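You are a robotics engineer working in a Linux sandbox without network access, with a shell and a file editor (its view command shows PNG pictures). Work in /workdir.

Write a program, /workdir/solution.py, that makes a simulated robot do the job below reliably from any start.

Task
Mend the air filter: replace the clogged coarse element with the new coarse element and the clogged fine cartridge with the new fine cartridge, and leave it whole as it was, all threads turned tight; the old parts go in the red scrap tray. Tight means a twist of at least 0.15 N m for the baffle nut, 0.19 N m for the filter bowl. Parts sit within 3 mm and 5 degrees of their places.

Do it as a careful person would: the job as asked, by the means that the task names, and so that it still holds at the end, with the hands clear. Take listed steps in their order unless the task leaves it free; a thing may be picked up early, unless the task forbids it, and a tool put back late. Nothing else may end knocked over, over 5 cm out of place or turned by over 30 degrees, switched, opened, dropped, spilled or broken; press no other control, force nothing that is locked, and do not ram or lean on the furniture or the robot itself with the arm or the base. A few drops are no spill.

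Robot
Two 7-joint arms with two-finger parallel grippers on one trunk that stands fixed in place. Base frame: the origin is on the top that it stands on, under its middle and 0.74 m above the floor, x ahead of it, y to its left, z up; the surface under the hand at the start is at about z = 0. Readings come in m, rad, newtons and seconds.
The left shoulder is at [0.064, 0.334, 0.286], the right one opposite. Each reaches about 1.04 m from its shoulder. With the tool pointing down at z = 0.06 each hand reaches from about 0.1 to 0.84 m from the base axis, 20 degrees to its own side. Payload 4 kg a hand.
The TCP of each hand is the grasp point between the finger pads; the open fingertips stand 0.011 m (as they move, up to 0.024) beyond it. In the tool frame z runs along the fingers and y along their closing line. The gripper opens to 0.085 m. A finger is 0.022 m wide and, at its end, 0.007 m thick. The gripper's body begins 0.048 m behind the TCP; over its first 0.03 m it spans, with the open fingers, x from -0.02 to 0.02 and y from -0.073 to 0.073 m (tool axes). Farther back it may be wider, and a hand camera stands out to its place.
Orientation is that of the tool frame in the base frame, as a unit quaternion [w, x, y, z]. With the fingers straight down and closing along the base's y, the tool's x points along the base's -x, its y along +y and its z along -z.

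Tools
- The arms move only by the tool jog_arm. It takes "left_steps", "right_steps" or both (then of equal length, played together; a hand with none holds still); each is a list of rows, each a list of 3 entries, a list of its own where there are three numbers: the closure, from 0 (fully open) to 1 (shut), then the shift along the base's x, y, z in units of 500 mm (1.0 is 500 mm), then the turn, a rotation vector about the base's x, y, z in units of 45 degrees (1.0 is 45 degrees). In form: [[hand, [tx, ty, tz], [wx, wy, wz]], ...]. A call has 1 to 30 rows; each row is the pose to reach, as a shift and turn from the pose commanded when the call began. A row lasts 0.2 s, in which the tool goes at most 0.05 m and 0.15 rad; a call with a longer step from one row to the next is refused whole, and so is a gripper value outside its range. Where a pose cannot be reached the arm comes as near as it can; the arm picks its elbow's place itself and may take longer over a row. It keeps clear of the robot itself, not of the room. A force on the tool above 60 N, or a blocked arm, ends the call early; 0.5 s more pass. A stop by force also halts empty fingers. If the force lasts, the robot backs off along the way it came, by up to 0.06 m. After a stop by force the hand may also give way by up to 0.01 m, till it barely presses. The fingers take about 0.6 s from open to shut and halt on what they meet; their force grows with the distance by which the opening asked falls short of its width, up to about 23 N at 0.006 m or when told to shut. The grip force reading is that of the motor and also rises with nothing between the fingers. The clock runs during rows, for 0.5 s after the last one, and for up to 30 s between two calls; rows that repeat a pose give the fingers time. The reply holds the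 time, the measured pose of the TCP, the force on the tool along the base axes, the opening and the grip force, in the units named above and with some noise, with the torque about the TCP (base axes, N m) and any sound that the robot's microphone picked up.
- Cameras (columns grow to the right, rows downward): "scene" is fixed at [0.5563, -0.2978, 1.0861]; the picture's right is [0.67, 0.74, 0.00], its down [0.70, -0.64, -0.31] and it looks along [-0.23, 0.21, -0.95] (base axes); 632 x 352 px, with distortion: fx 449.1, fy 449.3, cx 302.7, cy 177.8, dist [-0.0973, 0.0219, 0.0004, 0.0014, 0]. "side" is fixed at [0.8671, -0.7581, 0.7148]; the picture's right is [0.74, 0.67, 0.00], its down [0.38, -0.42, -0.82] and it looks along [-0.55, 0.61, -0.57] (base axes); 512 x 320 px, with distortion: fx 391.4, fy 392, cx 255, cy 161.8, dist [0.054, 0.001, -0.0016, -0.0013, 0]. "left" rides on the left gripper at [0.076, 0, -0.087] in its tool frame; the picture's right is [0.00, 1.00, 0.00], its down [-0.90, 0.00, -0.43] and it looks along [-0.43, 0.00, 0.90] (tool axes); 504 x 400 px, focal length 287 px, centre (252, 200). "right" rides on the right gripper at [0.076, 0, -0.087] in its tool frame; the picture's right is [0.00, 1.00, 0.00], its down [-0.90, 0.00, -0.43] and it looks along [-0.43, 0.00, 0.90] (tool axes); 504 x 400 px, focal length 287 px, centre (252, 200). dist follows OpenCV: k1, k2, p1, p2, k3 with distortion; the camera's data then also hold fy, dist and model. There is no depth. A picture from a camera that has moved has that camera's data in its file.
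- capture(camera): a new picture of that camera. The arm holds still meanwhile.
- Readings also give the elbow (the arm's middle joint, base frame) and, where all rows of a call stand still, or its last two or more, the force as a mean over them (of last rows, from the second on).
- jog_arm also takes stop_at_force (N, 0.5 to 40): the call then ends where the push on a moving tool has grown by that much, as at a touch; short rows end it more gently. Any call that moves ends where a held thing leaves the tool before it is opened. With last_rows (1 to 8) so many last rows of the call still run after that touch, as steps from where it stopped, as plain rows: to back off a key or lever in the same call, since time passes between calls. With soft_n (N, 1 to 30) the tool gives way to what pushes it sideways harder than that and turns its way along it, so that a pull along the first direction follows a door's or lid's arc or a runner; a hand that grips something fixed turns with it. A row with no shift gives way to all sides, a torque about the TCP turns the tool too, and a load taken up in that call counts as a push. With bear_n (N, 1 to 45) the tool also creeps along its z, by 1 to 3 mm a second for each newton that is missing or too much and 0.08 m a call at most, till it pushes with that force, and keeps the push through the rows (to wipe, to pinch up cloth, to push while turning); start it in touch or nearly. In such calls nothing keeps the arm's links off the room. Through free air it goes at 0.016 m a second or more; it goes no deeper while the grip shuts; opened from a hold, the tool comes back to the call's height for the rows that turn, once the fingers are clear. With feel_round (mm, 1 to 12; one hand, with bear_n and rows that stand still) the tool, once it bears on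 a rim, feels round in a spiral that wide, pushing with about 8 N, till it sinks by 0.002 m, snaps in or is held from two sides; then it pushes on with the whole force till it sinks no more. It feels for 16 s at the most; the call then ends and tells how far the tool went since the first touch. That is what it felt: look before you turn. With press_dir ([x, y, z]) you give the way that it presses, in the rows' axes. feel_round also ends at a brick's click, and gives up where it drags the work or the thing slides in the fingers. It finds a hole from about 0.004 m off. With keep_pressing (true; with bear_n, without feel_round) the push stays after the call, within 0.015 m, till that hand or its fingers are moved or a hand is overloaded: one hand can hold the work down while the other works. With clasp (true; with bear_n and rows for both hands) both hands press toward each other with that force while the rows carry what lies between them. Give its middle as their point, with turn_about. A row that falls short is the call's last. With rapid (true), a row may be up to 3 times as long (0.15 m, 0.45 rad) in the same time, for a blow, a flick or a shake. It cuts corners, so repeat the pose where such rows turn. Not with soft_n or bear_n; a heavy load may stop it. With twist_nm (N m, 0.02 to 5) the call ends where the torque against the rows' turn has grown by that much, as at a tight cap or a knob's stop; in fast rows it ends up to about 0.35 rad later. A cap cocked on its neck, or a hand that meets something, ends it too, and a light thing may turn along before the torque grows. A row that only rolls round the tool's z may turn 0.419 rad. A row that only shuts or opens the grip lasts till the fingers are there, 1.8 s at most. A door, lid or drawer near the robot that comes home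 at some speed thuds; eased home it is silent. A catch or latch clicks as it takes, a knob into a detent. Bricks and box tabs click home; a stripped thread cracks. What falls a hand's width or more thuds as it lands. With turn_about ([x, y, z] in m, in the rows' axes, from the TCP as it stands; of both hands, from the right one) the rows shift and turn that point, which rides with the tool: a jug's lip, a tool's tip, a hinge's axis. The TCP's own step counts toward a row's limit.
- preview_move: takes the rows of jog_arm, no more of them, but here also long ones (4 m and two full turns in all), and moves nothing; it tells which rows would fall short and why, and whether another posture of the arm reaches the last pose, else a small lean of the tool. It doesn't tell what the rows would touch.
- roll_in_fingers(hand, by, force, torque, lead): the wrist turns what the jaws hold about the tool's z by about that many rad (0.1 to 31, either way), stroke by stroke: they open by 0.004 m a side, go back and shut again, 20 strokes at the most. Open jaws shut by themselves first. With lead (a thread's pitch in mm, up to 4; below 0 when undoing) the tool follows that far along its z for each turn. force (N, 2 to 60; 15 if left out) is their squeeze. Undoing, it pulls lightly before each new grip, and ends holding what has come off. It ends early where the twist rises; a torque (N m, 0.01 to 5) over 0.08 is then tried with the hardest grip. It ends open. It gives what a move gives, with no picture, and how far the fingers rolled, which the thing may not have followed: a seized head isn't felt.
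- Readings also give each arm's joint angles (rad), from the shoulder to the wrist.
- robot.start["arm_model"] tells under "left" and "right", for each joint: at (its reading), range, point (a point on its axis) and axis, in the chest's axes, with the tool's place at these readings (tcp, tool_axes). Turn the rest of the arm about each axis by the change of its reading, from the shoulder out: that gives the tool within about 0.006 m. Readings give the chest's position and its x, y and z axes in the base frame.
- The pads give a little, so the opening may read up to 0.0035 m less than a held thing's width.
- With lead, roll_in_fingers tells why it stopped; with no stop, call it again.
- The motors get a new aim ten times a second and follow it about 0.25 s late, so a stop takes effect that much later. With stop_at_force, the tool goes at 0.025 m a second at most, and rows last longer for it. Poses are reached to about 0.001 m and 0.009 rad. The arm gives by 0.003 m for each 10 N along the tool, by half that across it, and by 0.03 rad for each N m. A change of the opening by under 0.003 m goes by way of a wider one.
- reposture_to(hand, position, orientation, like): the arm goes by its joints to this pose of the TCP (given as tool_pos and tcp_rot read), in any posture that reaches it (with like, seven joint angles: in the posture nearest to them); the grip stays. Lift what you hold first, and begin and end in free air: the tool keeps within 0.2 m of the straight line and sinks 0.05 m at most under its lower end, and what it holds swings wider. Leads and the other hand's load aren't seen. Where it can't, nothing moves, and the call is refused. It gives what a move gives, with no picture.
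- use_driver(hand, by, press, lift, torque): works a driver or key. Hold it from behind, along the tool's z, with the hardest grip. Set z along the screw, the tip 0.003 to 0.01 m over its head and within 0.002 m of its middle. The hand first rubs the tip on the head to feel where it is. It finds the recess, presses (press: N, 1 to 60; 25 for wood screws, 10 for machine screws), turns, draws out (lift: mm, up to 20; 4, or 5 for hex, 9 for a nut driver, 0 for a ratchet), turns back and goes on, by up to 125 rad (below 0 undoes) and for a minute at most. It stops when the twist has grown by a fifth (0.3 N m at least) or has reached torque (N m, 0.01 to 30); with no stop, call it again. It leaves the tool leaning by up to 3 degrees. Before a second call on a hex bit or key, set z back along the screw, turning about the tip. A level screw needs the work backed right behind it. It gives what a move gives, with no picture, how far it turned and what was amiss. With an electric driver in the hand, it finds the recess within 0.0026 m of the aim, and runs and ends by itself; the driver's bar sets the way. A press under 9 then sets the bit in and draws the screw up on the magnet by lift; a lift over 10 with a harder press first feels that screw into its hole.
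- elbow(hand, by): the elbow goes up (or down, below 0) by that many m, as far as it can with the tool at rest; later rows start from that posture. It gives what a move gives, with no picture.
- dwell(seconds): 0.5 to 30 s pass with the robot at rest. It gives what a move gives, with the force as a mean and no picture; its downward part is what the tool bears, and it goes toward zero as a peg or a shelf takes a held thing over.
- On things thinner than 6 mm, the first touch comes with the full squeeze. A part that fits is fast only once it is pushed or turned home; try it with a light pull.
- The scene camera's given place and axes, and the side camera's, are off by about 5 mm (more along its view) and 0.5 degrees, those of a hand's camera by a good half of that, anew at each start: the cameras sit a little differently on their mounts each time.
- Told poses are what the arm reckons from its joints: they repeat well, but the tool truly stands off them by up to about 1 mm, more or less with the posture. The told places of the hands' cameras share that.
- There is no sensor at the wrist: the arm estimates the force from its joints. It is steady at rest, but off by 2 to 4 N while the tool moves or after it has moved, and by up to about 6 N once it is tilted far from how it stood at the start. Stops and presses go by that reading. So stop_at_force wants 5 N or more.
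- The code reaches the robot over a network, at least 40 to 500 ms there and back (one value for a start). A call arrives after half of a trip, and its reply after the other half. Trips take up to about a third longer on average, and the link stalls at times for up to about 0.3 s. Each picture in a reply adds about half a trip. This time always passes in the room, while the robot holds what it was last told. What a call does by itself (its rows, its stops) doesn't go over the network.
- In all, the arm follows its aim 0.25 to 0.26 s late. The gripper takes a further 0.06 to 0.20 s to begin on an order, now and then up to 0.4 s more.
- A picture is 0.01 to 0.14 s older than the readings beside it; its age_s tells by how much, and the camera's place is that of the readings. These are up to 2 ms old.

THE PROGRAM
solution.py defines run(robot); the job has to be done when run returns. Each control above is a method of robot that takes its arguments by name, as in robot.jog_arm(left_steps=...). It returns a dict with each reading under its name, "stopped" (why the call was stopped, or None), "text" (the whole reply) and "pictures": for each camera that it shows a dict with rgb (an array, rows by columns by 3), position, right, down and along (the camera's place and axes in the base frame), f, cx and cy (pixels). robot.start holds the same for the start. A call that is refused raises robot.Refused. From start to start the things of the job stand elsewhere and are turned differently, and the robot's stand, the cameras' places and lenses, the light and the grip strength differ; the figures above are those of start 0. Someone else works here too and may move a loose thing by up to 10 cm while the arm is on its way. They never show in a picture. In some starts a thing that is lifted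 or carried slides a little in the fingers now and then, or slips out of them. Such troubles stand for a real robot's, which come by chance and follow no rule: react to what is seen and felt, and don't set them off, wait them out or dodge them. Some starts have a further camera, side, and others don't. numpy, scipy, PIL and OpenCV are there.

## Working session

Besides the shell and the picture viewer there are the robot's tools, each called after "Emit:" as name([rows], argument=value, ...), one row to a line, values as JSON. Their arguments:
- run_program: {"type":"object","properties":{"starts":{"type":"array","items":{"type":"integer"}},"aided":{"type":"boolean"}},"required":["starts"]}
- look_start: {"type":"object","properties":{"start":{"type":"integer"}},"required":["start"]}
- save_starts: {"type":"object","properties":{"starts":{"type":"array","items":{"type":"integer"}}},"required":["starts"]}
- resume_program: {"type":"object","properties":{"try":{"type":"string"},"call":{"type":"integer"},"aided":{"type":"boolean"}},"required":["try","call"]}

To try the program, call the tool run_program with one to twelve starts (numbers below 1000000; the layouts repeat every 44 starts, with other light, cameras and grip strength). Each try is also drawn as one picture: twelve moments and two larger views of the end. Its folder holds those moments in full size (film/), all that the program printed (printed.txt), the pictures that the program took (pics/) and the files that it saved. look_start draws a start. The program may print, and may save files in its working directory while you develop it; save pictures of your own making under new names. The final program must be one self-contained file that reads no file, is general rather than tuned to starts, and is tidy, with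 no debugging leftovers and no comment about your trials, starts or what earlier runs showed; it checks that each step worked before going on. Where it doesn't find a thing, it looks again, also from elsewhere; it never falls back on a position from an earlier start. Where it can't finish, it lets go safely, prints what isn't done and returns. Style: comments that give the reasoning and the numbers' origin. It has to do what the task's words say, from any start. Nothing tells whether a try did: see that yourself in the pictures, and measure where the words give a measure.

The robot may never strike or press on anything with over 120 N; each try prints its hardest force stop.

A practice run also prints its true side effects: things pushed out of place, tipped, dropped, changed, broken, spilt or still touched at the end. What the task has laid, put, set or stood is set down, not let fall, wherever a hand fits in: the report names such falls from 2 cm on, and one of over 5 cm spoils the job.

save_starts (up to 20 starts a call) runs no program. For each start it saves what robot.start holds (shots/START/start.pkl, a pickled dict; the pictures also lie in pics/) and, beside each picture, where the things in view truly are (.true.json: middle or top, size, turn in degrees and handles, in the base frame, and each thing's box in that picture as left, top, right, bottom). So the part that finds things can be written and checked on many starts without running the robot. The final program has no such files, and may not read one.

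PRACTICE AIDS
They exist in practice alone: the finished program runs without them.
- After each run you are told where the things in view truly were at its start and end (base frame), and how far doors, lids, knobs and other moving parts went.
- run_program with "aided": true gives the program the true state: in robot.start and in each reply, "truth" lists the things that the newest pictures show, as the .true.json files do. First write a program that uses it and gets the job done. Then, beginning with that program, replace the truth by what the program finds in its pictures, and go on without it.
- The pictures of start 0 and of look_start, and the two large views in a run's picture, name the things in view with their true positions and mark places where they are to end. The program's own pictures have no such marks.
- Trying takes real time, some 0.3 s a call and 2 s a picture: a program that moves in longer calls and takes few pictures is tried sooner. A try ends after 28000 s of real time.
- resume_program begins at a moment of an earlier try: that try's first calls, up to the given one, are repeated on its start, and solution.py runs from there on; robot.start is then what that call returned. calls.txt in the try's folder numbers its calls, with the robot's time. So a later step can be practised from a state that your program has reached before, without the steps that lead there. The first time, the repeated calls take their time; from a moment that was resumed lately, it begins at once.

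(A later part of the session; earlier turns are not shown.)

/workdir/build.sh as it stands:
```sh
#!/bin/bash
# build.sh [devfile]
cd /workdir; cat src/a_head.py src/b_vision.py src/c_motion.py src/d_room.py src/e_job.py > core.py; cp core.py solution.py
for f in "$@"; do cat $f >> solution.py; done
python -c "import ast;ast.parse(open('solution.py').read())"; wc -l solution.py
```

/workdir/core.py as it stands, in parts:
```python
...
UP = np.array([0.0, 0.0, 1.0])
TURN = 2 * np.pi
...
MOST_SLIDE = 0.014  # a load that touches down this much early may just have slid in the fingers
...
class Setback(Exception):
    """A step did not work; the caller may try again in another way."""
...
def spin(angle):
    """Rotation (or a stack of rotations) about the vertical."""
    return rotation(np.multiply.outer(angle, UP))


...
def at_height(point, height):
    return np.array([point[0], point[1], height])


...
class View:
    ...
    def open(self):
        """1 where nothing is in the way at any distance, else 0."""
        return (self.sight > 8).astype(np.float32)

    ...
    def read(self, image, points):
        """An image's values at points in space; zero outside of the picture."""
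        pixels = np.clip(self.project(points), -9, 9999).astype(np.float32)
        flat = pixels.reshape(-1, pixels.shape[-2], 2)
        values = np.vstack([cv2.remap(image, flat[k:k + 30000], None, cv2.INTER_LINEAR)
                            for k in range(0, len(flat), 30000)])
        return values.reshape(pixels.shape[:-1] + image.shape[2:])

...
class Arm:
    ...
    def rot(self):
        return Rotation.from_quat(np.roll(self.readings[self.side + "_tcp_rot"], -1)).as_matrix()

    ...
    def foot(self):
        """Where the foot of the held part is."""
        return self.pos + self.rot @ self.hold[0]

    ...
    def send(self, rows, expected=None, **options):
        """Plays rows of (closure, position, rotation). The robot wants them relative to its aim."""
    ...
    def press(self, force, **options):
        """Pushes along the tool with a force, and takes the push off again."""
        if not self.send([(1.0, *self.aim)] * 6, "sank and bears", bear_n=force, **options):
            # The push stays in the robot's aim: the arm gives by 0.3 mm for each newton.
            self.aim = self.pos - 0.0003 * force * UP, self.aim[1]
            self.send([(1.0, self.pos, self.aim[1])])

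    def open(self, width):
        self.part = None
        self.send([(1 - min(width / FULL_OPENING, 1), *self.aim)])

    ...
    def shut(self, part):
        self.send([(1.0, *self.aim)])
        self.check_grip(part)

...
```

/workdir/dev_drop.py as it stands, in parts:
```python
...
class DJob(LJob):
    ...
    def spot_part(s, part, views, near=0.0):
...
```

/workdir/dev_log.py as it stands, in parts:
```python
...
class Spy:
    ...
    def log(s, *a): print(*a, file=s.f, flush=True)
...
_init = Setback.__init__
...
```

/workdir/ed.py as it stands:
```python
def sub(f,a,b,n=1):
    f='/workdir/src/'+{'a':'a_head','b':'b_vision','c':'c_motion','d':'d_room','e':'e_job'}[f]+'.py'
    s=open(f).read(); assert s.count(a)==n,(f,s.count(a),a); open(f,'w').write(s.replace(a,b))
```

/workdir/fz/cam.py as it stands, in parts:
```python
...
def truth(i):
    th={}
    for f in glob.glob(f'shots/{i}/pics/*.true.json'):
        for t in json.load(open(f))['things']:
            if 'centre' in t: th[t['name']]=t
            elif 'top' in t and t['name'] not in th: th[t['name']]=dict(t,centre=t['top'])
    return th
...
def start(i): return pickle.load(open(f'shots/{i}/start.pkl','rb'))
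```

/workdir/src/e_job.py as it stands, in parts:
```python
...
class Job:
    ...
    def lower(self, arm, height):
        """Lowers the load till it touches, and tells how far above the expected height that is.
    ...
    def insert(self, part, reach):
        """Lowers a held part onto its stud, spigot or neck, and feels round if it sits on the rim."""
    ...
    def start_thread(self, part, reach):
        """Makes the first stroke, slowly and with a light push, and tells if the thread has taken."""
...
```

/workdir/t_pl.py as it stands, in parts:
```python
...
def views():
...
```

```bash
cd /workdir && sed -n 216,300p runs/045_start3055/log.txt | cut -c1-200
```

```text
STEP fit ['new cartridge']
197  564.4 open<approach<fetch<fit r p(-0.2371 -0.6270 0.4404) y-0.82 tl0.002 o0.0502 F(-0 -0 -0) T0.07 q3 -0.05 q7 -1.61 n1
198  567.2 reposture<drive<go<make_way l:repo p(0.4364 -0.1722 0.2990) y2.60 tl0.102 o0.0446 F(-0 -0 -0) T0.04 q3 -0.05 q7 -0.40 dq 0.50 0.58 dt 2.5 off 0.02
199  569.7 reposture<drive<go<make_way l:repo p(0.4417 0.1400 0.4185) y-2.61 tl0.056 o0.0446 F(-0 -1 -0) T-0.05 q3 -0.02 q7 -1.00 dq 0.50 0.60 dt 2.5 off 0.02
200  572.3 reposture<drive<go<make_way l:repo p(0.2597 0.3304 0.4401) y-1.54 tl0.006 o0.0446 F(1 -1 -1) T-0.05 q3 -0.01 q7 -1.58 dq 0.50 0.58 dt 2.6 off 0.03
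201  573.3 glide<drive<go<make_way l p(0.2603 0.3291 0.4393) y-1.53 tl0.008 o0.0446 F(-0 1 -0) T-0.03 q3 -0.02 q7 -1.60 n1
202  575.3 reposture<drive<go<travel r:repo p(-0.1518 -0.5439 0.4579) y-0.56 tl0.166 o0.0502 F(-1 -0 0) T0.14 q3 -0.04 q7 -1.34 dq 0.41 0.27 dt 1.8 off 0.01
203  577.6 reposture<drive<go<travel r:repo p(-0.0216 -0.6564 0.4417) y0.01 tl0.141 o0.0505 F(-1 2 0) T0.07 q3 -0.05 q7 -1.32 dq 0.53 0.03 dt 2.3 off 0.02
204  579.9 reposture<drive<go<travel r:repo p(0.1659 -0.6860 0.4204) y0.58 tl0.112 o0.0502 F(-1 -0 0) T-0.08 q3 -0.02 q7 -1.28 dq 0.57 0.03 dt 2.3 off 0.01
205  582.1 reposture<drive<go<travel r:repo p(0.3567 -0.6042 0.3966) y1.14 tl0.092 o0.0505 F(-1 0 -1) T-0.09 q3 -0.08 q7 -1.27 dq 0.48 0.02 dt 2.2 off 0.07
206  584.5 reposture<drive<go<travel r:repo p(0.4862 -0.4221 0.3682) y1.71 tl0.065 o0.0502 F(1 -0 -0) T0.16 q3 -0.02 q7 -1.22 dq 0.59 0.04 dt 2.4 off 0.00
207  586.7 reposture<drive<go<travel r:repo p(0.5013 -0.1825 0.3372) y2.28 tl0.045 o0.0502 F(1 0 -1) T0.06 q3 -0.01 q7 -1.19 dq 0.54 0.03 dt 2.2 off 0.01
208  588.8 reposture<drive<go<travel r:repo p(0.3820 0.0421 0.3023) y2.84 tl0.021 o0.0502 F(1 -0 1) T0.04 q3 -0.01 q7 -1.16 dq 0.53 0.03 dt 2.1 off 0.01
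209  591.0 reposture<drive<go<travel r:repo p(0.1510 0.1778 0.2647) y-2.88 tl0.004 o0.0502 F(0 0 1) T-0.04 q3 -0.02 q7 -1.13 dq 0.53 0.03 dt 2.2 off 0.02
210  592.9 reposture<drive<go<travel r:repo p(0.1516 0.1781 0.1348) y-2.88 tl0.002 o0.0502 F(-1 1 1) T0.33 q3 -0.02 q7 -1.14 dq 0.35 0.01 dt 1.9 off 0.02
211  593.7 glide<drive<go<travel r p(0.1506 0.1773 0.1353) y-2.88 tl0.000 o0.0502 F(-1 1 1) T0.27 q3 -0.02 q7 -1.14 n1
212  593.7 capture<look<look_around<fetch capture {'camera': 'right'}
   SPOT new cartridge True [0.1606 0.1813 0.0275] [0. 0. 1.] err None
213  595.4 drive<go<travel<approach r p(0.1603 0.1812 0.1351) y-2.88 tl0.002 o0.0502 F(-1 1 0) T0.09 q3 -0.02 q7 -1.12 n1
214  599.7 feel_to<descend<grasp<fetch r p(0.1607 0.1812 0.0434) y-2.88 tl0.002 o0.0502 F(-1 1 1) T0.03 q3 -0.02 q7 -1.13 n3
215  600.9 shut<grasp<fetch<fit r p(0.1607 0.1811 0.0435) y-2.88 tl0.002 o0.0000 F(-1 0 0) T0.09 q3 -0.02 q7 -1.13 n1
SETBACK the fingers shut to 0.000 m, not on the new cartridge
RECOVER
216  602.3 open<recover<recover r p(0.1606 0.1812 0.0444) y-2.88 tl0.002 o0.0495 F(-1 -0 -1) T0.06 q3 -0.02 q7 -1.13 n1
217  606.6 feel_to<back_out<recover<recover r p(0.1601 0.1809 0.1338) y-2.88 tl0.002 o0.0495 F(-1 1 -1) T-0.13 q3 -0.02 q7 -1.12 n3
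218  608.0 drive<go<travel<approach r p(0.1605 0.1809 0.1349) y-2.88 tl0.002 o0.0495 F(-1 1 -1) T-0.12 q3 -0.02 q7 -1.12 n1
219  608.0 capture<look<look_around<fetch capture {'camera': 'right'}
   SPOT new cartridge True [0.1389 0.2541 0.0275] [0. 0. 1.] err None
220  611.5 reposture<drive<go<make_way l:repo p(0.2716 0.4715 0.4495) y-0.95 tl0.012 o0.0446 F(0 -2 -0) T0.09 q3 0.01 q7 -1.60 dq 0.56 0.00 dt 2.6 off 0.02
221  613.7 reposture<drive<go<make_way l:repo p(0.1781 0.6164 0.4537) y-0.36 tl0.004 o0.0446 F(1 -0 0) T-0.03 q3 0.21 q7 -1.60 dq 0.39 0.00 dt 2.2 off 0.22
222  616.4 reposture<drive<go<make_way l:repo p(-0.0118 0.6884 0.4505) y0.24 tl0.006 o0.0446 F(2 0 -1) T-0.03 q3 0.13 q7 -1.58 dq 0.69 0.02 dt 2.7 off 0.14
223  618.7 reposture<drive<go<make_way l:repo p(-0.2374 0.6266 0.4397) y0.82 tl0.002 o0.0449 F(1 1 -1) T0.01 q3 0.09 q7 -1.58 dq 0.64 0.00 dt 2.3 off 0.09
224  619.7 glide<drive<go<make_way l p(-0.2362 0.6278 0.4402) y0.82 tl0.002 o0.0446 F(-0 -1 -1) T0.01 q3 0.09 q7 -1.58 n1
225  621.3 drive<go<travel<approach r p(0.1440 0.2541 0.1351) y3.14 tl0.299 o0.0495 F(-1 0 1) T0.16 q3 -0.09 q7 -1.21 n5
226  621.3 capture<look<look_around<fetch capture {'camera': 'right'}
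   SPOT new cartridge True [0.1391 0.2523 0.0275] [0. 0. 1.] err None
227  623.0 drive<go<travel<approach r p(0.1441 0.2526 0.1356) y3.14 tl0.301 o0.0495 F(-1 0 1) T0.20 q3 -0.09 q7 -1.21 n1
228  627.3 feel_to<descend<grasp<fetch r p(0.1440 0.2521 0.0429) y3.14 tl0.301 o0.0495 F(0 1 1) T0.35 q3 -0.09 q7 -1.16 n3
229  628.5 shut<grasp<fetch<fit r p(0.1442 0.2523 0.0432) y3.14 tl0.301 o0.0277 F(0 1 0) T0.28 q3 -0.09 q7 -1.16 n1
230  629.9 glide<grasp<fetch<fit r p(0.1441 0.2523 0.1036) y3.14 tl0.299 o0.0277 F(-1 0 -1) T-0.03 q3 -0.09 q7 -1.19 n4
231  633.2 drive<go<travel<set_down r p(0.3243 0.1178 0.1087) y2.76 tl0.304 o0.0277 F(-2 1 0) T0.17 q3 -0.02 q7 -1.08 n12
232  633.2 capture<look<look_around<set_down capture {'camera': 'right'}
233  634.4 drive<go<travel<set_down r p(0.3243 0.1179 0.1084) y2.76 tl0.304 o0.0277 F(-1 1 0) T0.18 q3 -0.02 q7 -1.08 n1
234  638.0 feel_to<probe<lower<touch_down r p(0.3248 0.1183 0.0434) y2.75 tl0.304 o0.0277 F(-1 -0 2) T0.16 q3 -0.03 q7 -1.03 n4 STOP stopped in row 4 (right hand): the force on the tool changed by as 
235  639.2 open<let_go<touch_down<set_down r p(0.3248 0.1183 0.0433) y2.75 tl0.304 o0.0446 F(-1 -0 1) T0.12 q3 -0.03 q7 -1.03 n1
236  640.3 glide<let_go<touch_down<set_down r p(0.3244 0.1175 0.1084) y2.75 tl0.302 o0.0446 F(-0 2 -1) T0.18 q3 -0.02 q7 -1.08 n2
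237  641.3 open<approach<fetch<fit l p(-0.2363 0.6277 0.4401) y0.82 tl0.002 o0.0528 F(0 0 -2) T0.02 q3 0.09 q7 -1.58 n1
238  646.3 drive<go<make_way<travel r p(0.3604 -0.3289 0.4403) y3.14 tl0.003 o0.0446 F(-0 2 -0) T-0.01 q3 0.14 q7 -0.01 n16
239  648.9 reposture<drive<go<travel l:repo p(-0.0158 0.7533 0.3725) y0.22 tl0.003 o0.0528 F(0 0 -1) T0.03 q3 0.10 q7 -1.59 dq 0.62 0.01 dt 2.6 off 0.03
240  651.9 reposture<drive<go<travel l:repo p(0.2350 0.7176 0.3053) y-0.37 tl0.006 o0.0528 F(-0 0 -1) T0.02 q3 0.04 q7 -1.61 dq 0.56 0.02 dt 3.0 off 0.01
241  654.3 reposture<drive<go<travel l:repo p(0.4087 0.5391 0.2418) y-0.96 tl0.006 o0.0525 F(0 2 -0) T0.13 q3 0.06 q7 -1.62 dq 0.62 0.01 dt 2.4 off 0.02
242  656.6 reposture<drive<go<travel l:repo p(0.4345 0.3044 0.1843) y-1.57 tl0.006 o0.0528 F(-0 1 -0) T0.07 q3 0.04 q7 -1.63 dq 0.59 0.01 dt 2.3 off 0.02
243  659.1 reposture<drive<go<travel l:repo p(0.3198 0.1213 0.1348) y-2.16 tl0.004 o0.0525 F(2 1 -0) T0.03 q3 0.01 q7 -1.66 dq 0.58 0.02 dt 2.5 off 0.01
244  659.9 glide<drive<go<travel l p(0.3199 0.1193 0.1354) y-2.16 tl0.007 o0.0528 F(1 1 -2) T0.06 q3 0.00 q7 -1.65 n1
245  659.9 capture<look<look_around<fetch capture {'camera': 'left'}
   SPOT new cartridge True [0.3201 0.1263 0.0275] [0. 0. 1.] err None
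246  661.1 drive<go<travel<approach l p(0.3200 0.1259 0.1351) y-2.16 tl0.006 o0.0525 F(1 -0 -1) T0.03 q3 0.01 q7 -1.63 n1
247  666.1 feel_to<descend<grasp<fetch l p(0.3206 0.1260 0.0441) y-2.16 tl0.006 o0.0525 F(0 0 1) T0.00 q3 0.01 q7 -1.61 n3
248  667.4 shut<grasp<fetch<fit l p(0.3206 0.1260 0.0441) y-2.16 tl0.006 o0.0277 F(1 -0 2) T-0.03 q3 0.01 q7 -1.61 n1
249  671.0 regrip<grasp<fetch<fit l p(0.3208 0.1257 0.0445) y2.55 tl0.006 o0.0277 F(-0 1 0) T0.05 q3 -0.41 q7 -0.60 n11
250  672.5 glide<grasp<fetch<fit l p(0.3206 0.1254 0.1045) y2.55 tl0.003 o0.0281 F(0 0 -1) T-0.01 q3 -0.55 q7 -0.47 n4
251  673.7 reposture<drive<go<make_way r:repo p(0.3602 -0.3338 0.4398) y3.12 tl0.006 o0.0446 F(1 0 -1) T0.07 q3 0.15 q7 -0.02 dq 0.01 0.01 dt 1.1 off 0.53 STOP stopped (left hand): the held thing left
SETBACK stopped (left hand): the held thing left the tool; the commanded pose is now the measured one
RECOVER
252  676.3 recover<recover dwell {'seconds': 2}
253  677.5 open<recover<recover l p(0.3207 0.1255 0.1040) y2.55 tl0.004 o0.0495 F(-1 0 -0) T0.03 q3 -0.55 q7 -0.47 n1
254  681.8 feel_to<back_out<recover<recover l p(0.3208 0.1253 0.1947) y2.55 tl0.003 o0.0495 F(0 -0 -1) T-0.12 q3 -0.66 q7 -0.29 n3
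255  681.8 capture<look<tour<seek capture {'camera': 'left'}
   SPOT new cartridge True [0.3439 0.1417 0.0275] [0. 0. 1.] err None
256  684.2 reposture<drive<go<travel l:repo p(0.3098 0.1335 0.1725) y2.84 tl0.017 o0.0495 F(-0 1 1) T0.11 q3 -0.32 q7 -0.47 dq 0.34 0.18 dt 1.9 off 0.01
257  685.8 reposture<drive<go<travel l:repo p(0.3039 0.1411 0.1606) y-3.14 tl0.004 o0.0495 F(0 1 -0) T0.13 q3 -0.02 q7 -0.67 dq 0.31 0.19 dt 1.6 off 0.02
258  686.6 glide<drive<go<travel l p(0.3042 0.1427 0.1596) y3.14 tl0.010 o0.0495 F(1 0 -1) T0.12 q3 -0.02 q7 -0.65 n1
259  686.6 capture<look<inspect<seek capture {'camera': 'left'}
   SPOT new cartridge True [0.3451 0.1442 0.0275] [0. 0. 1.] err None
260  689.7 drive<go<travel<approach l p(0.3454 0.1444 0.1341) y2.16 tl0.002 o0.0495 F(0 1 0) T0.12 q3 -0.21 q7 0.30 n10
261  689.7 capture<look<look_around<fetch capture {'camera': 'left'}
   SPOT new cartridge True [0.3409 0.1415 0.0275] [0. 0. 1.] err None
262  692.7 drive<go<travel<approach l p(0.3411 0.1420 0.1350) y-3.14 tl0.003 o0.0495 F(0 -0 -0) T0.04 q3 0.02 q7 -0.57 n10
263  697.0 feel_to<descend<grasp<fetch l p(0.3406 0.1416 0.0442) y-3.14 tl0.003 o0.0495 F(0 -0 0) T0.25 q3 0.02 q7 -0.56 n3
264  698.7 shut<grasp<fetch<fit l p(0.3407 0.1416 0.0445) y-3.14 tl0.002 o0.0277 F(0 -1 1) T0.23 q3 0.02 q7 -0.56 n1
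265  702.4 regrip<grasp<fetch<fit l p(0.3411 0.1409 0.0443) y1.58 tl0.003 o0.0277 F(-0 0 -0) T0.10 q3 -0.39 q7 0.46 n11
266  703.9 glide<grasp<fetch<fit l p(0.3408 0.1415 0.1040) y1.58 tl0.003 o0.0277 F(-0 1 -1) T0.06 q3 -0.53 q7 0.58 n4
267  706.1 reposture<drive<go<make_way r:repo p(0.3159 -0.4745 0.4486) y2.42 tl0.006 o0.0446 F(0 2 0) T0.07 q3 0.14 q7 -0.21 dq 0.51 0.19 dt 2.1 off 0.02
268  708.3 reposture<drive<go<make_way r:repo p(0.2110 -0.5746 0.4564) y1.73 tl0.012 o0.0446 F(0 1 -1) T0.03 q3 0.20 q7 -0.40 dq 0.44 0.19 dt 2.2 off 0.11
269  710.4 reposture<drive<go<make_way r:repo p(0.0742 -0.6101 0.4649) y1.04 tl0.023 o0.0446 F(-0 2 -0) T0.05 q3 0.24 q7 -0.60 dq 0.46 0.20 dt 2.1 off 0.19
```

```bash
cd /workdir && sed -n 244,262p runs/045_start3059/log.txt | cut -c1-220; echo; sed -n 1,8p runs/045_start3050/log.txt | cut -c1-220; grep SPOT runs/045_start3050/log.txt | head -8;  sed -n 86,130p runs/045_start3050/log.txt | cut -c1-180
```

```text
221  626.2 start_thread<insert<fit r p(0.4218 -0.1009 0.1213) y1.97 tl0.003 o0.0475 F(1 1 -3) T-0.01 q3 0.38 q7 -1.49 n22
222  627.2 start_thread<insert<fit r p(0.4218 -0.1009 0.1246) y1.97 tl0.002 o0.0475 F(-1 1 -3) T-0.19 q3 0.38 q7 -1.49 n2
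223  630.5 start_thread<insert<fit r p(0.4221 -0.1004 0.1242) y-1.57 tl0.010 o0.0475 F(-0 2 -3) T-0.03 q3 -0.38 q7 0.78 n12
224  647.9 press<insert<fit r p(0.4218 -0.1044 0.1184) y-1.57 tl0.016 o0.0475 F(-7 14 5) T0.07 q3 -0.38 q7 0.78 n6
225  648.8 press<insert<fit r p(0.4217 -0.1044 0.1184) y-1.57 tl0.017 o0.0475 F(-6 15 -1) T0.09 q3 -0.38 q7 0.78 n1
226  653.8 start_thread<insert<fit r p(0.4204 -0.0967 0.1177) y1.97 tl0.017 o0.0475 F(-5 14 0) T0.12 q3 0.36 q7 -1.48 n22
227  654.9 start_thread<insert<fit r p(0.4204 -0.0967 0.1177) y1.96 tl0.017 o0.0475 F(-2 15 -8) T0.02 q3 0.36 q7 -1.48 n2
228  655.7 start_thread<insert<fit r p(0.4204 -0.0967 0.1177) y1.96 tl0.017 o0.0475 F(-2 14 -4) T-0.10 q3 0.36 q7 -1.48 n1
229  657.6 open<screw_home<fit r p(0.4204 -0.0968 0.1176) y1.97 tl0.017 o0.0592 F(-0 1 -2) T-0.05 q3 0.36 q7 -1.48 n1
230  662.3 regrip<screw_home<fit r p(0.4218 -0.1089 0.1191) y-1.57 tl0.004 o0.0475 F(-4 2 2) T-0.12 q3 -0.38 q7 0.76 n16
SETBACK the right hand fell short of [ 0.422 -0.1    0.119]
RECOVER
231  664.2 open<recover<recover r p(0.4218 -0.1089 0.1190) y-1.57 tl0.004 o0.0640 F(1 2 -2) T-0.14 q3 -0.38 q7 0.76 n1
232  668.5 feel_to<back_out<recover<recover r p(0.4247 -0.1087 0.2083) y-1.58 tl0.011 o0.0640 F(1 0 -3) T-0.01 q3 -0.43 q7 0.82 n3
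233  674.5 reposture<drive<go<travel r:repo p(0.4214 -0.1002 0.1968) y2.75 tl0.002 o0.0640 F(-0 0 -3) T-0.05 q3 0.02 q7 -0.95 dq 0.45 1.77 dt 5.9 off 0.02
234  675.3 glide<drive<go<travel r p(0.4214 -0.1002 0.1967) y2.75 tl0.002 o0.0640 F(-0 0 -3) T-0.08 q3 0.02 q7 -0.94 n1
235  679.1 feel_to<descend<take_off<fit r p(0.4220 -0.0998 0.1188) y2.75 tl0.002 o0.0640 F(-0 0 -4) T0.13 q3 0.02 q7 -0.94 n3
236  680.8 shut<take_off<fit r p(0.4218 -0.1003 0.1191) y2.75 tl0.000 o0.0488 F(-1 -1 -3) T0.08 q3 0.02 q7 -0.94 n1
237  684.3 unscrew<take_off<fit r p(0.4220 -0.0995 0.1230) y-0.79 tl0.004 o0.0488 F(-0 -1 -3) T-0.22 q3 -0.74 q7 1.29 n14

STEP prepare []
  1    0.0 capture<survey<prepare capture {'camera': 'scene'}
  2    0.0 capture<survey<prepare capture {'camera': 'right'}
  3    0.0 capture<survey<prepare capture {'camera': 'left'}
  4    0.0 capture<survey<prepare capture {'camera': 'side'}
   SPOT new element True [0.1518 0.0117 0.017 ] [0. 0. 1.] err None
   SPOT new cartridge True [ 0.1197 -0.0955  0.0275] [0. 0. 1.] err None
   ROOM plate [ 0.3743 -0.1006  0.015 ] coarse [ 0.3223 -0.1014  0.    ] tray [ 0.63238991 -0.09839556  0.        ] leaf [0.494818   0.05583652 0.230625  ] bin [-0.07651583  0.31851084  3.19455973] 0.62 [[-0.6, -0.32], [
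   SPOT new element True [0.1518 0.0117 0.017 ] [0. 0. 1.] err None
   SPOT new cartridge True [ 0.1197 -0.0955  0.0275] [0. 0. 1.] err None
   SPOT new element True [-0.1059  0.2634  0.013 ] [0.98 0.21 0.  ] err None
   SPOT new cartridge True [ 0.1186 -0.0937  0.0275] [0. 0. 1.] err None
   SPOT clogged element True [ 0.6124 -0.0954  0.021 ] [0. 0. 1.] err None
   SPOT new element True [0.1482 0.0131 0.013 ] [0.72 0.69 0.  ] err None
   SPOT new element True [0.1517 0.0126 0.017 ] [0. 0. 1.] err None
   SPOT new element True [0.1535 0.0116 0.017 ] [0. 0. 1.] err None
 76  253.0 open<let_go<touch_down<set_down r p(0.6108 -0.0969 0.0434) y-2.36 tl0.004 o0.0420 F(0 -1 1) T0.29 q3 0.01 q7 0.39 n1
 77  254.1 glide<let_go<touch_down<set_down r p(0.6108 -0.0969 0.0992) y-2.36 tl0.002 o0.0420 F(0 0 -1) T0.15 q3 0.01 q7 0.39 n2
 78  254.1 capture<look<scrap capture {'camera': 'right'}
   SPOT clogged element True [ 0.6124 -0.0954  0.021 ] [0. 0. 1.] err None
STEP fit ['new element']
SETBACK no hand can get at the new element
RECOVER
 79  259.1 feel_to<back_out<recover<recover r p(0.6116 -0.0966 0.1892) y-2.36 tl0.002 o0.0420 F(-2 -1 -2) T0.11 q3 0.01 q7 0.39 n3
 80  259.1 capture<look<tour<seek capture {'camera': 'left'}
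   SPOT new element True [0.1482 0.0131 0.013 ] [0.72 0.69 0.  ] err None
 81  263.4 drive<go<travel<visit r p(0.2333 -0.0714 0.1601) y-1.57 tl0.003 o0.0420 F(2 -1 -1) T0.15 q3 -0.30 q7 0.48 n11
 82  263.4 capture<look<inspect<seek capture {'camera': 'right'}
   SPOT new element True [0.1517 0.0126 0.017 ] [0. 0. 1.] err None
 83  265.0 open<approach<fetch<fit r p(0.2335 -0.0717 0.1598) y-1.57 tl0.002 o0.0500 F(2 -0 -0) T0.17 q3 -0.30 q7 0.49 n1
 84  267.0 drive<go<travel<approach r p(0.1518 0.0125 0.1347) y-2.16 tl0.004 o0.0500 F(-0 -2 2) T0.25 q3 -0.17 q7 -0.41 n6
 85  267.0 capture<look<look_around<fetch capture {'camera': 'right'}
   SPOT new element True [0.1535 0.0116 0.017 ] [0. 0. 1.] err None
 86  268.4 drive<go<travel<approach r p(0.1535 0.0114 0.1350) y-2.16 tl0.006 o0.0500 F(-1 -1 1) T0.15 q3 -0.17 q7 -0.41 n1
 87  272.9 feel_to<descend<grasp<fetch r p(0.1533 0.0115 0.0396) y-2.16 tl0.004 o0.0500 F(-1 -0 3) T0.18 q3 -0.11 q7 -0.46 n3
 88  274.3 shut<grasp<fetch<fit r p(0.1534 0.0117 0.0399) y-2.16 tl0.004 o0.0000 F(-1 -1 3) T0.26 q3 -0.11 q7 -0.46 n1
SETBACK the fingers shut to 0.000 m, not on the new element
RECOVER
 89  275.6 open<recover<recover r p(0.1534 0.0117 0.0399) y-2.16 tl0.004 o0.0500 F(-1 -1 3) T0.25 q3 -0.11 q7 -0.46 n1
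 90  280.0 feel_to<back_out<recover<recover r p(0.1534 0.0116 0.1304) y-2.16 tl0.004 o0.0500 F(-2 -1 -2) T0.22 q3 -0.17 q7 -0.41 n3
 91  280.9 drive<go<travel<approach r p(0.1538 0.0125 0.1346) y-2.16 tl0.004 o0.0500 F(-1 -1 -1) T0.11 q3 -0.17 q7 -0.41 n1
 92  280.9 capture<look<look_around<fetch capture {'camera': 'right'}
   SPOT new element False False False err False
 93  283.0 drive<go<travel<visit r p(0.1256 -0.0168 0.1601) y-2.36 tl0.002 o0.0500 F(0 -1 1) T0.09 q3 -0.15 q7 -0.63 n2
 94  283.0 capture<look<inspect<fetch capture {'camera': 'right'}
   SPOT new element True [ 0.158  -0.0814  0.017 ] [0. 0. 1.] err None
 95  284.9 drive<go<travel<approach r p(0.1576 -0.0820 0.1352) y-2.36 tl0.004 o0.0500 F(0 1 1) T0.21 q3 -0.12 q7 -0.44 n3
 96  284.9 capture<look<look_around<fetch capture {'camera': 'right'}
   SPOT new element True [ 0.157  -0.0809  0.017 ] [0. 0. 1.] err None
 97  286.3 drive<go<travel<approach r p(0.1572 -0.0801 0.1355) y-2.36 tl0.004 o0.0500 F(0 -0 1) T0.18 q3 -0.12 q7 -0.45 n1
 98  290.9 feel_to<descend<grasp<fetch r p(0.1569 -0.0806 0.0399) y-2.36 tl0.004 o0.0496 F(-0 2 2) T0.30 q3 -0.06 q7 -0.52 n3
 99  292.2 shut<grasp<fetch<fit r p(0.1570 -0.0805 0.0401) y-2.36 tl0.004 o0.0256 F(0 2 2) T0.28 q3 -0.06 q7 -0.52 n1
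100  295.4 regrip<grasp<fetch<fit r p(0.1569 -0.0807 0.0399) y2.95 tl0.003 o0.0256 F(-0 0 2) T0.01 q3 0.14 q7 -1.07 n9
101  298.8 regrip<grasp<fetch<fit r p(0.1570 -0.0801 0.0397) y-2.36 tl0.000 o0.0256 F(-2 -1 2) T0.24 q3 -0.04 q7 -0.52 n9
102  302.1 regrip<grasp<fetch<fit r p(0.1568 -0.0809 0.0398) y2.94 tl0.003 o0.0256 F(-1 0 1) T-0.07 q3 0.15 q7 -1.06 n9
103  303.7 glide<grasp<fetch<fit r p(0.1575 -0.0812 0.1005) y2.94 tl0.003 o0.0256 F(0 0 -3) T-0.03 q3 0.31 q7 -1.18 n4
104  306.9 drive<go<travel<insert r p(0.3179 -0.1003 0.1654) y2.95 tl0.002 o0.0256 F(0 -1 0) T0.23 q3 0.39 q7 -0.76 n12
105  310.6 feel_to<probe<lower<insert r p(0.3174 -0.1003 0.1014) y2.95 tl0.003 o0.0256 F(1 -0 -0) T0.19 q3 0.37 q7 -0.65 n4 STOP stopped in row 4 (right hand): the force on the too
106  312.5 press<fit r p(0.3174 -0.1002 0.1014) y2.95 tl0.000 o0.0256 F(-2 -3 15) T0.19 q3 0.37 q7 -0.65 n6
107  313.5 press<fit r p(0.3174 -0.1002 0.1014) y2.95 tl0.002 o0.0256 F(1 -1 3) T0.20 q3 0.37 q7 -0.65 n1
108  314.6 open<let_go<fit r p(0.3174 -0.1002 0.1001) y2.95 tl0.002 o0.0437 F(0 -0 -1) T0.16 q3 0.37 q7 -0.65 n1
```

```bash
cd /workdir && cat > t_first.py <<'EOF'
import glob,re,numpy as np,cam
n=0
for f in sorted(glob.glob('runs/0[3-4]*_start*/log.txt')):
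    run=int(f.split('/')[1][:3])
    if run<36: continue
    st=int(f.split('start')[1].split('/')[0]); T=cam.truth(st%44)
    L=open(f).read().split('STEP remove')[0]
    for nm,tn in (('new element','new coarse element'),('new cartridge','new fine cartridge')):
        if tn not in T: continue
        c=np.array(T[tn]['centre'])[:2]; e=[]
        for l in L.splitlines():
            m=re.match(r'\s+SPOT %s (True|False) (\[([^\]]*)\])?'%nm,l)
            if m: e.append(None if m.group(1)=='False' else round(1000*np.linalg.norm(np.array(m.group(3).split(),float)[:2]-c)))
        n+=1
        if any(x is not None and x>25 for x in e): print(f,nm,e)
print(n)
EOF
python t_first.py
```

```text
runs/045_start3050/log.txt new element [1, 362]
102
```

```bash
cd /workdir && cat > /tmp/e2.py <<'EOF'
import sys; sys.path.insert(0,'/workdir')
from ed import sub
sub('e','''        self.lower(arm, home)
        for feeling in (False, True):
            if feeling:
                arm.press(10, feel_round=5)
            if arm.pos[2] < home + MOST_SLIDE and (not kind.pitch or self.start_thread(part, reach)):
                return
''','''        for feeling in (False, True):
            if feeling:     # this leaves a push to one side, which the next stop at a touch ends
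                arm.press(10, feel_round=5)
            if self.lower(arm, home) < MOST_SLIDE:
                if not kind.pitch or self.start_thread(part, reach):
                    return
''')
sub('e','''        centre, (pos, rot) = part.station.centre, (arm.pos - 0.0015 * UP, arm.aim[1])
        lead = kind.pitch * reach.turn / TURN
        arm.send([(1.0, centre + spin(share * reach.turn) @ (pos - centre) + share * lead * UP,
                   spin(share * reach.turn) @ rot) for share in np.linspace(0, 1, 22)])
''','''        # The hand goes round the filter's axis, since the part may be off the middle of the pads.
        centre, pos = part.station.centre, at_height(arm.foot, arm.pos[2] - 0.0015)
        lead = kind.pitch * reach.turn / TURN
        arm.send([(1.0, centre + spin(share * reach.turn) @ (pos - centre) + share * lead * UP,
                   spin(share * reach.turn) @ reach.rot) for share in np.linspace(0, 1, 22)])
''')
sub('e','while part.rise > -0.25 * kind.travel:','while part.rise > -0.4 * kind.travel:')
sub('e','''            self.spot_part(part, views.values())

    def spot_tray''','''            self.spot_part(part, views.values(), near=part.place != "lost")

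    def spot_tray''')
EOF
python /tmp/e2.py && cat dev_drop.py | head -60
```

```text
# ---- DEV forced drops
import pickle as _pk, copy as _cp
HAZARD = 0.022      # per laden row
class DSpy(Spy):
    job = None; drops = 0; last = []
    def keep(s, r):
        super().keep(r)
        if r.get('pictures'): s.last = r.get('truth') or []
    def jog_arm(s, **k):
        h = 'left' if 'left_steps' in k else 'right'; arm = s.job.arms[h == 'right']; rows = k[h + '_steps']
        fr = _sys._getframe(1); names = []
        while fr: names.append(fr.f_code.co_name); fr = fr.f_back
        free = 'drive' in names or ('probe' in names and 'take_off' in names) or ('glide' in names and 'grasp' in names)
        if arm.part and free and s.drops < 6 and 'withdraw' not in names:
            near = min(np.linalg.norm((arm.pos - st.centre)[:2]) for st in (s.job.room.coarse, s.job.room.fine)) < 0.03
            for i in range(len(rows)):
                if s.rng.random() < HAZARD * (0.6 if arm.part.name == s.prev else 1):
                    s.drops += 1; s.prev = arm.part.name
                    loose = max(0, 1 - (arm.opening + 0.02) / 0.085)
                    tail = [rows[min(j, len(rows) - 1)] for j in range(i, i + 3)]
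                    k[h + '_steps'] = rows[:i] + [[loose, *r[1:]] for r in tail] + [[1.0, *tail[-1][1:]]]
                    k.pop('stop_at_force', None)
                    r = Spy.__getattr__(s, 'jog_arm')(**k)
                    s.log('DROP', arm.part.name, np.round(r[h + '_tool_pos'], 3))
                    r['stopped'] = 'the held thing left the tool'
                    return r
        return Spy.__getattr__(s, 'jog_arm')(**k)
class DJob(LJob):
    saved = 0
    def view(s, camera, picture):
        v = super().view(camera, picture); v.picture, v.truth, v.camera, v.call = picture, s.robot.last, camera, s.robot.n
        return v
    def spot_part(s, part, views, near=0.0):
        views = list(views); v = views[0]
        if part.fallen and len(views) == 1:
            s.saved += 1
            room = _cp.copy(s.room); 
            def plain(p): return dict(name=p.name, place=p.place, foot=p.foot, axis=p.axis, fallen=p.fallen, sure=p.sure, misses=list(p.misses))
            _pk.dump(dict(picture={k: x for k, x in v.picture.items()}, position=v.position, sight=v.sight.astype(np.float16), truth=v.truth, camera=v.camera, call=v.call, near=near, part=part.name,
                          parts=[plain(p) for p in room.parts], room={k: getattr(room, k) for k in ('plate', 'tray', 'leaflet', 'bin', 'bin_score', 'extent', 'bare')},
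                          centres=[room.coarse.centre, room.fine.centre]), open('spot_%03d.pkl' % s.saved, 'wb'))
        ok = Job.spot_part(s, part, views, near); name = NAMES.get(part.name, 'filter bowl')
        ts = [t for t in v.truth if t['name'] == name and 'centre' in t]
        if name == 'filter bowl':
            o = s.room.fine_bowl if part is s.room.coarse_bowl else s.room.coarse_bowl
            ts = [t for t in ts if o.foot is None or np.linalg.norm(o.middle - t['centre']) > 0.03]
        t = ts[0] if ts else None
        s.robot.log('   SPOT', part.name, v.camera, ok and part.middle.round(3), ok and part.axis.round(2), 'true', t and (t['centre'], t.get('tilt')), 'err', ok and t and (1000 * (part.middle - t['centre'])).round(0))
        return ok
    def attempt(s, step, *a):
        s.robot.log('STEP', step.__name__, [p.name for p in a]); bad = 0
        for count in range(14):
            try:
                if count: s.recover()
                step(*a); return True
            except Slipped as e: print('S', end=' '); bad = 0
            except Setback as e:
                print('[%d]' % s.robot.n, str(e)[:60], end='; '); bad += 1
```

```bash
cd /workdir && cat > dev_slide.py <<'EOF'


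# ---- DEV forced sideways slides
class SJob(LJob):
    fitting = False
    def fit(s, part):
        s.fitting = True
        try: return super().fit(part)
        finally: s.fitting = False
    def grasp(s, part, reach):
        arm = reach.arm
        if not (s.fitting and reach.turn): return super().grasp(part, reach)
        def carry(p):
            del arm.carry
            d = s.rng.uniform(0.002, 0.0055) * s.rng.choice([-1, 1]); pos, rot = arm.pos, arm.aim[1]
            arm.open(p.kind.width + 0.012); arm.send([(arm.closure, arm.aim[0] + d * rot[:, 0], rot)] * 2); arm.shut(p)
            s.robot.log('   SLIDE', p.name, round(1000 * d, 1)); p.foot = at_height(arm.pos, p.foot[2]); arm.carry(p)
        arm.carry = carry
        try: return super().grasp(part, reach)
        finally: arm.__dict__.pop('carry', None)
def run(robot):
    spy = Spy(robot)
    def init(self, *a): _init(self, *a); spy.log('SETBACK', *a)
    Setback.__init__ = init
    job = SJob(spy); job.rng = np.random.default_rng(int(robot.start['pictures']['scene']['rgb'].sum()))
    job.run(); print('t', round(spy.t), 'calls', spy.n)
EOF
./build.sh dev_log.py dev_slide.py
```

```text
2325 solution.py
```

Emit:
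run_program(starts=[3052,3055,3059,3049,3050,3051], aided=true)

```text
start 3052: the program ran to its end; ended at 1089 s after 394 calls; force stops 0; side effects: none; picture: runs/046_start3052/film.png
truly, at the start (base frame, m): new coarse element middle [0.259, -0.229, 0.017], turned 135.0 degrees; new fine cartridge middle [0.262, -0.388, 0.028], turned -74.0 degrees; baffle nut middle [0.15, -0.232, 0.102], turned 90.0 degrees; filter bowl middle [0.15, -0.232, 0.109], turned 90.0 degrees; filter bowl middle [0.15, -0.128, 0.109], turned 90.0 degrees; clogged coarse element middle [0.15, -0.232, 0.079], turned 90.0 degrees; clogged fine cartridge middle [0.15, -0.128, 0.09], turned 90.0 degrees; red scrap tray top [0.145, 0.08, 0.004], turned 90.0 degrees
truly, at the end (base frame, m): new coarse element middle [0.151, -0.233, 0.079], turned -167.0 degrees; new fine cartridge middle [0.15, -0.128, 0.09], turned -58.0 degrees; baffle nut middle [0.15, -0.232, 0.102], turned 174.0 degrees; filter bowl middle [0.15, -0.232, 0.109], turned 112.0 degrees; filter bowl middle [0.15, -0.128, 0.109], turned 168.0 degrees; clogged coarse element middle [0.162, 0.062, 0.021], turned 91.0 degrees; clogged fine cartridge middle [0.142, 0.1, 0.032], turned 56.0 degrees; red scrap tray top [0.145, 0.08, 0.004], turned 90.0 degrees; filter leaflet middle [-0.13, -0.298, 0.133], turned 83.0 degrees; parts bin middle [-0.25, -0.64, 0.063], turned 93.0 degrees; red scrap tray middle [0.145, 0.08, 0.018], turned 90.0 degrees
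Setback: the baffle nut is stuck
Setback: the coarse filter's bowl does not go onto its place
Both inserts are replaced, all threads are tight, the old parts are in the tray.
t 1089 calls 394

start 3055: the program ran to its end; ended at 1107 s after 422 calls; force stops 0; side effects: none; picture: runs/046_start3055/film.png
truly, at the start (base frame, m): new coarse element middle [0.102, -0.23, 0.017], turned 138.0 degrees; new fine cartridge middle [0.158, 0.182, 0.028], turned 166.0 degrees; baffle nut middle [0.2, -0.118, 0.102], turned -90.0 degrees; filter bowl middle [0.2, -0.118, 0.109], turned -90.0 degrees; filter bowl middle [0.2, -0.222, 0.109], turned -90.0 degrees; clogged coarse element middle [0.2, -0.118, 0.079], turned -90.0 degrees; clogged fine cartridge middle [0.2, -0.222, 0.09], turned -90.0 degrees; red scrap tray top [0.205, -0.43, 0.004], turned -90.0 degrees; filter leaflet middle [0.476, -0.159, 0.133], turned -103.0 degrees
truly, at the end (base frame, m): new coarse element middle [0.2, -0.117, 0.079], turned -154.0 degrees; new fine cartridge middle [0.201, -0.222, 0.09], turned -146.0 degrees; baffle nut middle [0.2, -0.118, 0.102], turned -41.0 degrees; filter bowl middle [0.2, -0.118, 0.109], turned 12.0 degrees; filter bowl middle [0.2, -0.222, 0.109], turned 79.0 degrees; clogged coarse element middle [0.201, -0.37, 0.021], turned -146.0 degrees; clogged fine cartridge middle [0.203, -0.429, 0.032], turned -147.0 degrees; red scrap tray top [0.205, -0.43, 0.004], turned -90.0 degrees; filter leaflet middle [0.476, -0.159, 0.133], turned -103.0 degrees; red scrap tray middle [0.205, -0.43, 0.018], turned -90.0 degrees
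Setback: the new cartridge slipped out of the fingers
Both inserts are replaced, all threads are tight, the old parts are in the tray.
t 1107 calls 422

start 3059: the program ran to its end; ended at 935 s after 337 calls; force stops 0; side effects: none; picture: runs/046_start3059/film.png
truly, at the start (base frame, m): new coarse element middle [0.066, -0.214, 0.017], turned 16.0 degrees; new fine cartridge middle [0.2, -0.052, 0.028], turned 160.0 degrees; baffle nut middle [0.318, -0.1, 0.102], turned 0.0 degrees; filter bowl middle [0.318, -0.1, 0.109], turned 0.0 degrees; filter bowl middle [0.422, -0.1, 0.109], turned 0.0 degrees; clogged coarse element middle [0.318, -0.1, 0.079], turned 0.0 degrees; clogged fine cartridge middle [0.422, -0.1, 0.09], turned 0.0 degrees; red scrap tray top [0.63, -0.095, 0.004], turned 0.0 degrees; filter leaflet middle [0.333, 0.121, 0.133], turned 7.0 degrees; red scrap tray middle [0.63, -0.095, 0.018], turned 0.0 degrees
truly, at the end (base frame, m): new coarse element middle [0.317, -0.1, 0.079], turned -1.0 degrees; new fine cartridge middle [0.422, -0.101, 0.09], turned 170.0 degrees; baffle nut middle [0.318, -0.1, 0.102], turned 142.0 degrees; filter bowl middle [0.318, -0.1, 0.109], turned -65.0 degrees; filter bowl middle [0.422, -0.1, 0.109], turned 150.0 degrees; clogged coarse element middle [0.617, -0.099, 0.021], turned -11.0 degrees; clogged fine cartridge middle [0.674, -0.093, 0.032], turned -67.0 degrees; red scrap tray top [0.63, -0.095, 0.004], turned 0.0 degrees; filter leaflet middle [0.333, 0.121, 0.133], turned 7.0 degrees; red scrap tray middle [0.63, -0.095, 0.018], turned 0.0 degrees
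Setback: the baffle nut does not go onto its place
Both inserts are replaced, all threads are tight, the old parts are in the tray.
t 935 calls 337

start 3049: the program ran to its end; ended at 908 s after 303 calls; force stops 0; side effects: none; picture: runs/046_start3049/film.png
truly, at the start (base frame, m): new coarse element middle [0.151, 0.211, 0.017], turned -123.0 degrees; new fine cartridge middle [0.296, 0.027, 0.028], turned -175.0 degrees; baffle nut middle [0.2, 0.082, 0.102], turned -90.0 degrees; filter bowl middle [0.2, 0.082, 0.109], turned -90.0 degrees; filter bowl middle [0.2, -0.022, 0.109], turned -90.0 degrees; clogged coarse element middle [0.2, 0.082, 0.079], turned -90.0 degrees; clogged fine cartridge middle [0.2, -0.022, 0.09], turned -90.0 degrees; red scrap tray top [0.205, -0.23, 0.004], turned -90.0 degrees; filter leaflet middle [0.481, -0.05, 0.133], turned -78.0 degrees
truly, at the end (base frame, m): new coarse element middle [0.2, 0.083, 0.079], turned -54.0 degrees; new fine cartridge middle [0.2, -0.023, 0.09], turned -175.0 degrees; baffle nut middle [0.2, 0.082, 0.102], turned -145.0 degrees; filter bowl middle [0.2, 0.082, 0.109], turned 91.0 degrees; filter bowl middle [0.2, -0.022, 0.109], turned 49.0 degrees; clogged coarse element middle [0.204, -0.209, 0.021], turned -157.0 degrees; clogged fine cartridge middle [0.234, -0.212, 0.032], turned -169.0 degrees; red scrap tray top [0.205, -0.23, 0.004], turned -90.0 degrees; filter leaflet middle [0.481, -0.05, 0.133], turned -78.0 degrees; red scrap tray middle [0.205, -0.23, 0.018], turned -90.0 degrees
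Both inserts are replaced, all threads are tight, the old parts are in the tray.
t 908 calls 303

start 3050: the program ran to its end; ended at 1154 s after 422 calls; force stops 0; side effects: none; picture: runs/046_start3050/film.png
truly, at the start (base frame, m): new coarse element middle [0.153, 0.011, 0.017], turned 113.0 degrees; new fine cartridge middle [0.116, -0.094, 0.028], turned 46.0 degrees; baffle nut middle [0.318, -0.1, 0.102], turned 0.0 degrees; filter bowl middle [0.318, -0.1, 0.109], turned 0.0 degrees; filter bowl middle [0.422, -0.1, 0.109], turned 0.0 degrees; clogged coarse element middle [0.318, -0.1, 0.079], turned 0.0 degrees; clogged fine cartridge middle [0.422, -0.1, 0.09], turned 0.0 degrees; red scrap tray top [0.63, -0.095, 0.004], turned 0.0 degrees; filter leaflet middle [0.471, 0.151, 0.133], turned 14.0 degrees
truly, at the end (base frame, m): new coarse element middle [0.317, -0.101, 0.079], turned 44.0 degrees; new fine cartridge middle [0.422, -0.1, 0.09], turned 68.0 degrees; baffle nut middle [0.318, -0.1, 0.102], turned 59.0 degrees; filter bowl middle [0.318, -0.1, 0.109], turned -20.0 degrees; filter bowl middle [0.422, -0.1, 0.109], turned 170.0 degrees; clogged coarse element middle [0.611, -0.095, 0.021], turned -11.0 degrees; clogged fine cartridge middle [0.671, -0.094, 0.032], turned -80.0 degrees; red scrap tray top [0.63, -0.095, 0.004], turned 0.0 degrees; filter leaflet middle [0.471, 0.151, 0.133], turned 14.0 degrees; red scrap tray middle [0.63, -0.095, 0.018], turned 0.0 degrees
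Setback: the new element slipped out of the fingers
Setback: the new element does not go onto its place
Setback: the new element slipped out of the fingers
Both inserts are replaced, all threads are tight, the old parts are in the tray.
t 1154 calls 422

start 3051: the program ran to its end; ended at 898 s after 305 calls; force stops 0; side effects: none; picture: runs/046_start3051/film.png
truly, at the start (base frame, m): new coarse element middle [0.229, 0.331, 0.017], turned 14.0 degrees; new fine cartridge middle [0.097, 0.096, 0.028], turned -141.0 degrees; baffle nut middle [0.2, 0.132, 0.102], turned -90.0 degrees; filter bowl middle [0.2, 0.132, 0.109], turned -90.0 degrees; filter bowl middle [0.2, 0.028, 0.109], turned -90.0 degrees; clogged coarse element middle [0.2, 0.132, 0.079], turned -90.0 degrees; clogged fine cartridge middle [0.2, 0.028, 0.09], turned -90.0 degrees; red scrap tray top [0.205, -0.18, 0.004], turned -90.0 degrees; filter leaflet middle [0.499, 0.182, 0.133], turned -86.0 degrees; parts bin middle [0.6, 0.54, 0.063], turned -87.0 degrees
truly, at the end (base frame, m): new coarse element middle [0.2, 0.131, 0.079], turned 13.0 degrees; new fine cartridge middle [0.2, 0.027, 0.09], turned -176.0 degrees; baffle nut middle [0.2, 0.132, 0.102], turned -127.0 degrees; filter bowl middle [0.2, 0.132, 0.109], turned -85.0 degrees; filter bowl middle [0.2, 0.028, 0.109], turned 80.0 degrees; clogged coarse element middle [0.21, -0.135, 0.021], turned -124.0 degrees; clogged fine cartridge middle [0.247, -0.164, 0.032], turned 169.0 degrees; red scrap tray top [0.205, -0.18, 0.004], turned -90.0 degrees; filter leaflet middle [0.499, 0.182, 0.133], turned -86.0 degrees; red scrap tray middle [0.205, -0.18, 0.018], turned -90.0 degrees
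Both inserts are replaced, all threads are tight, the old parts are in the tray.
t 898 calls 305
```

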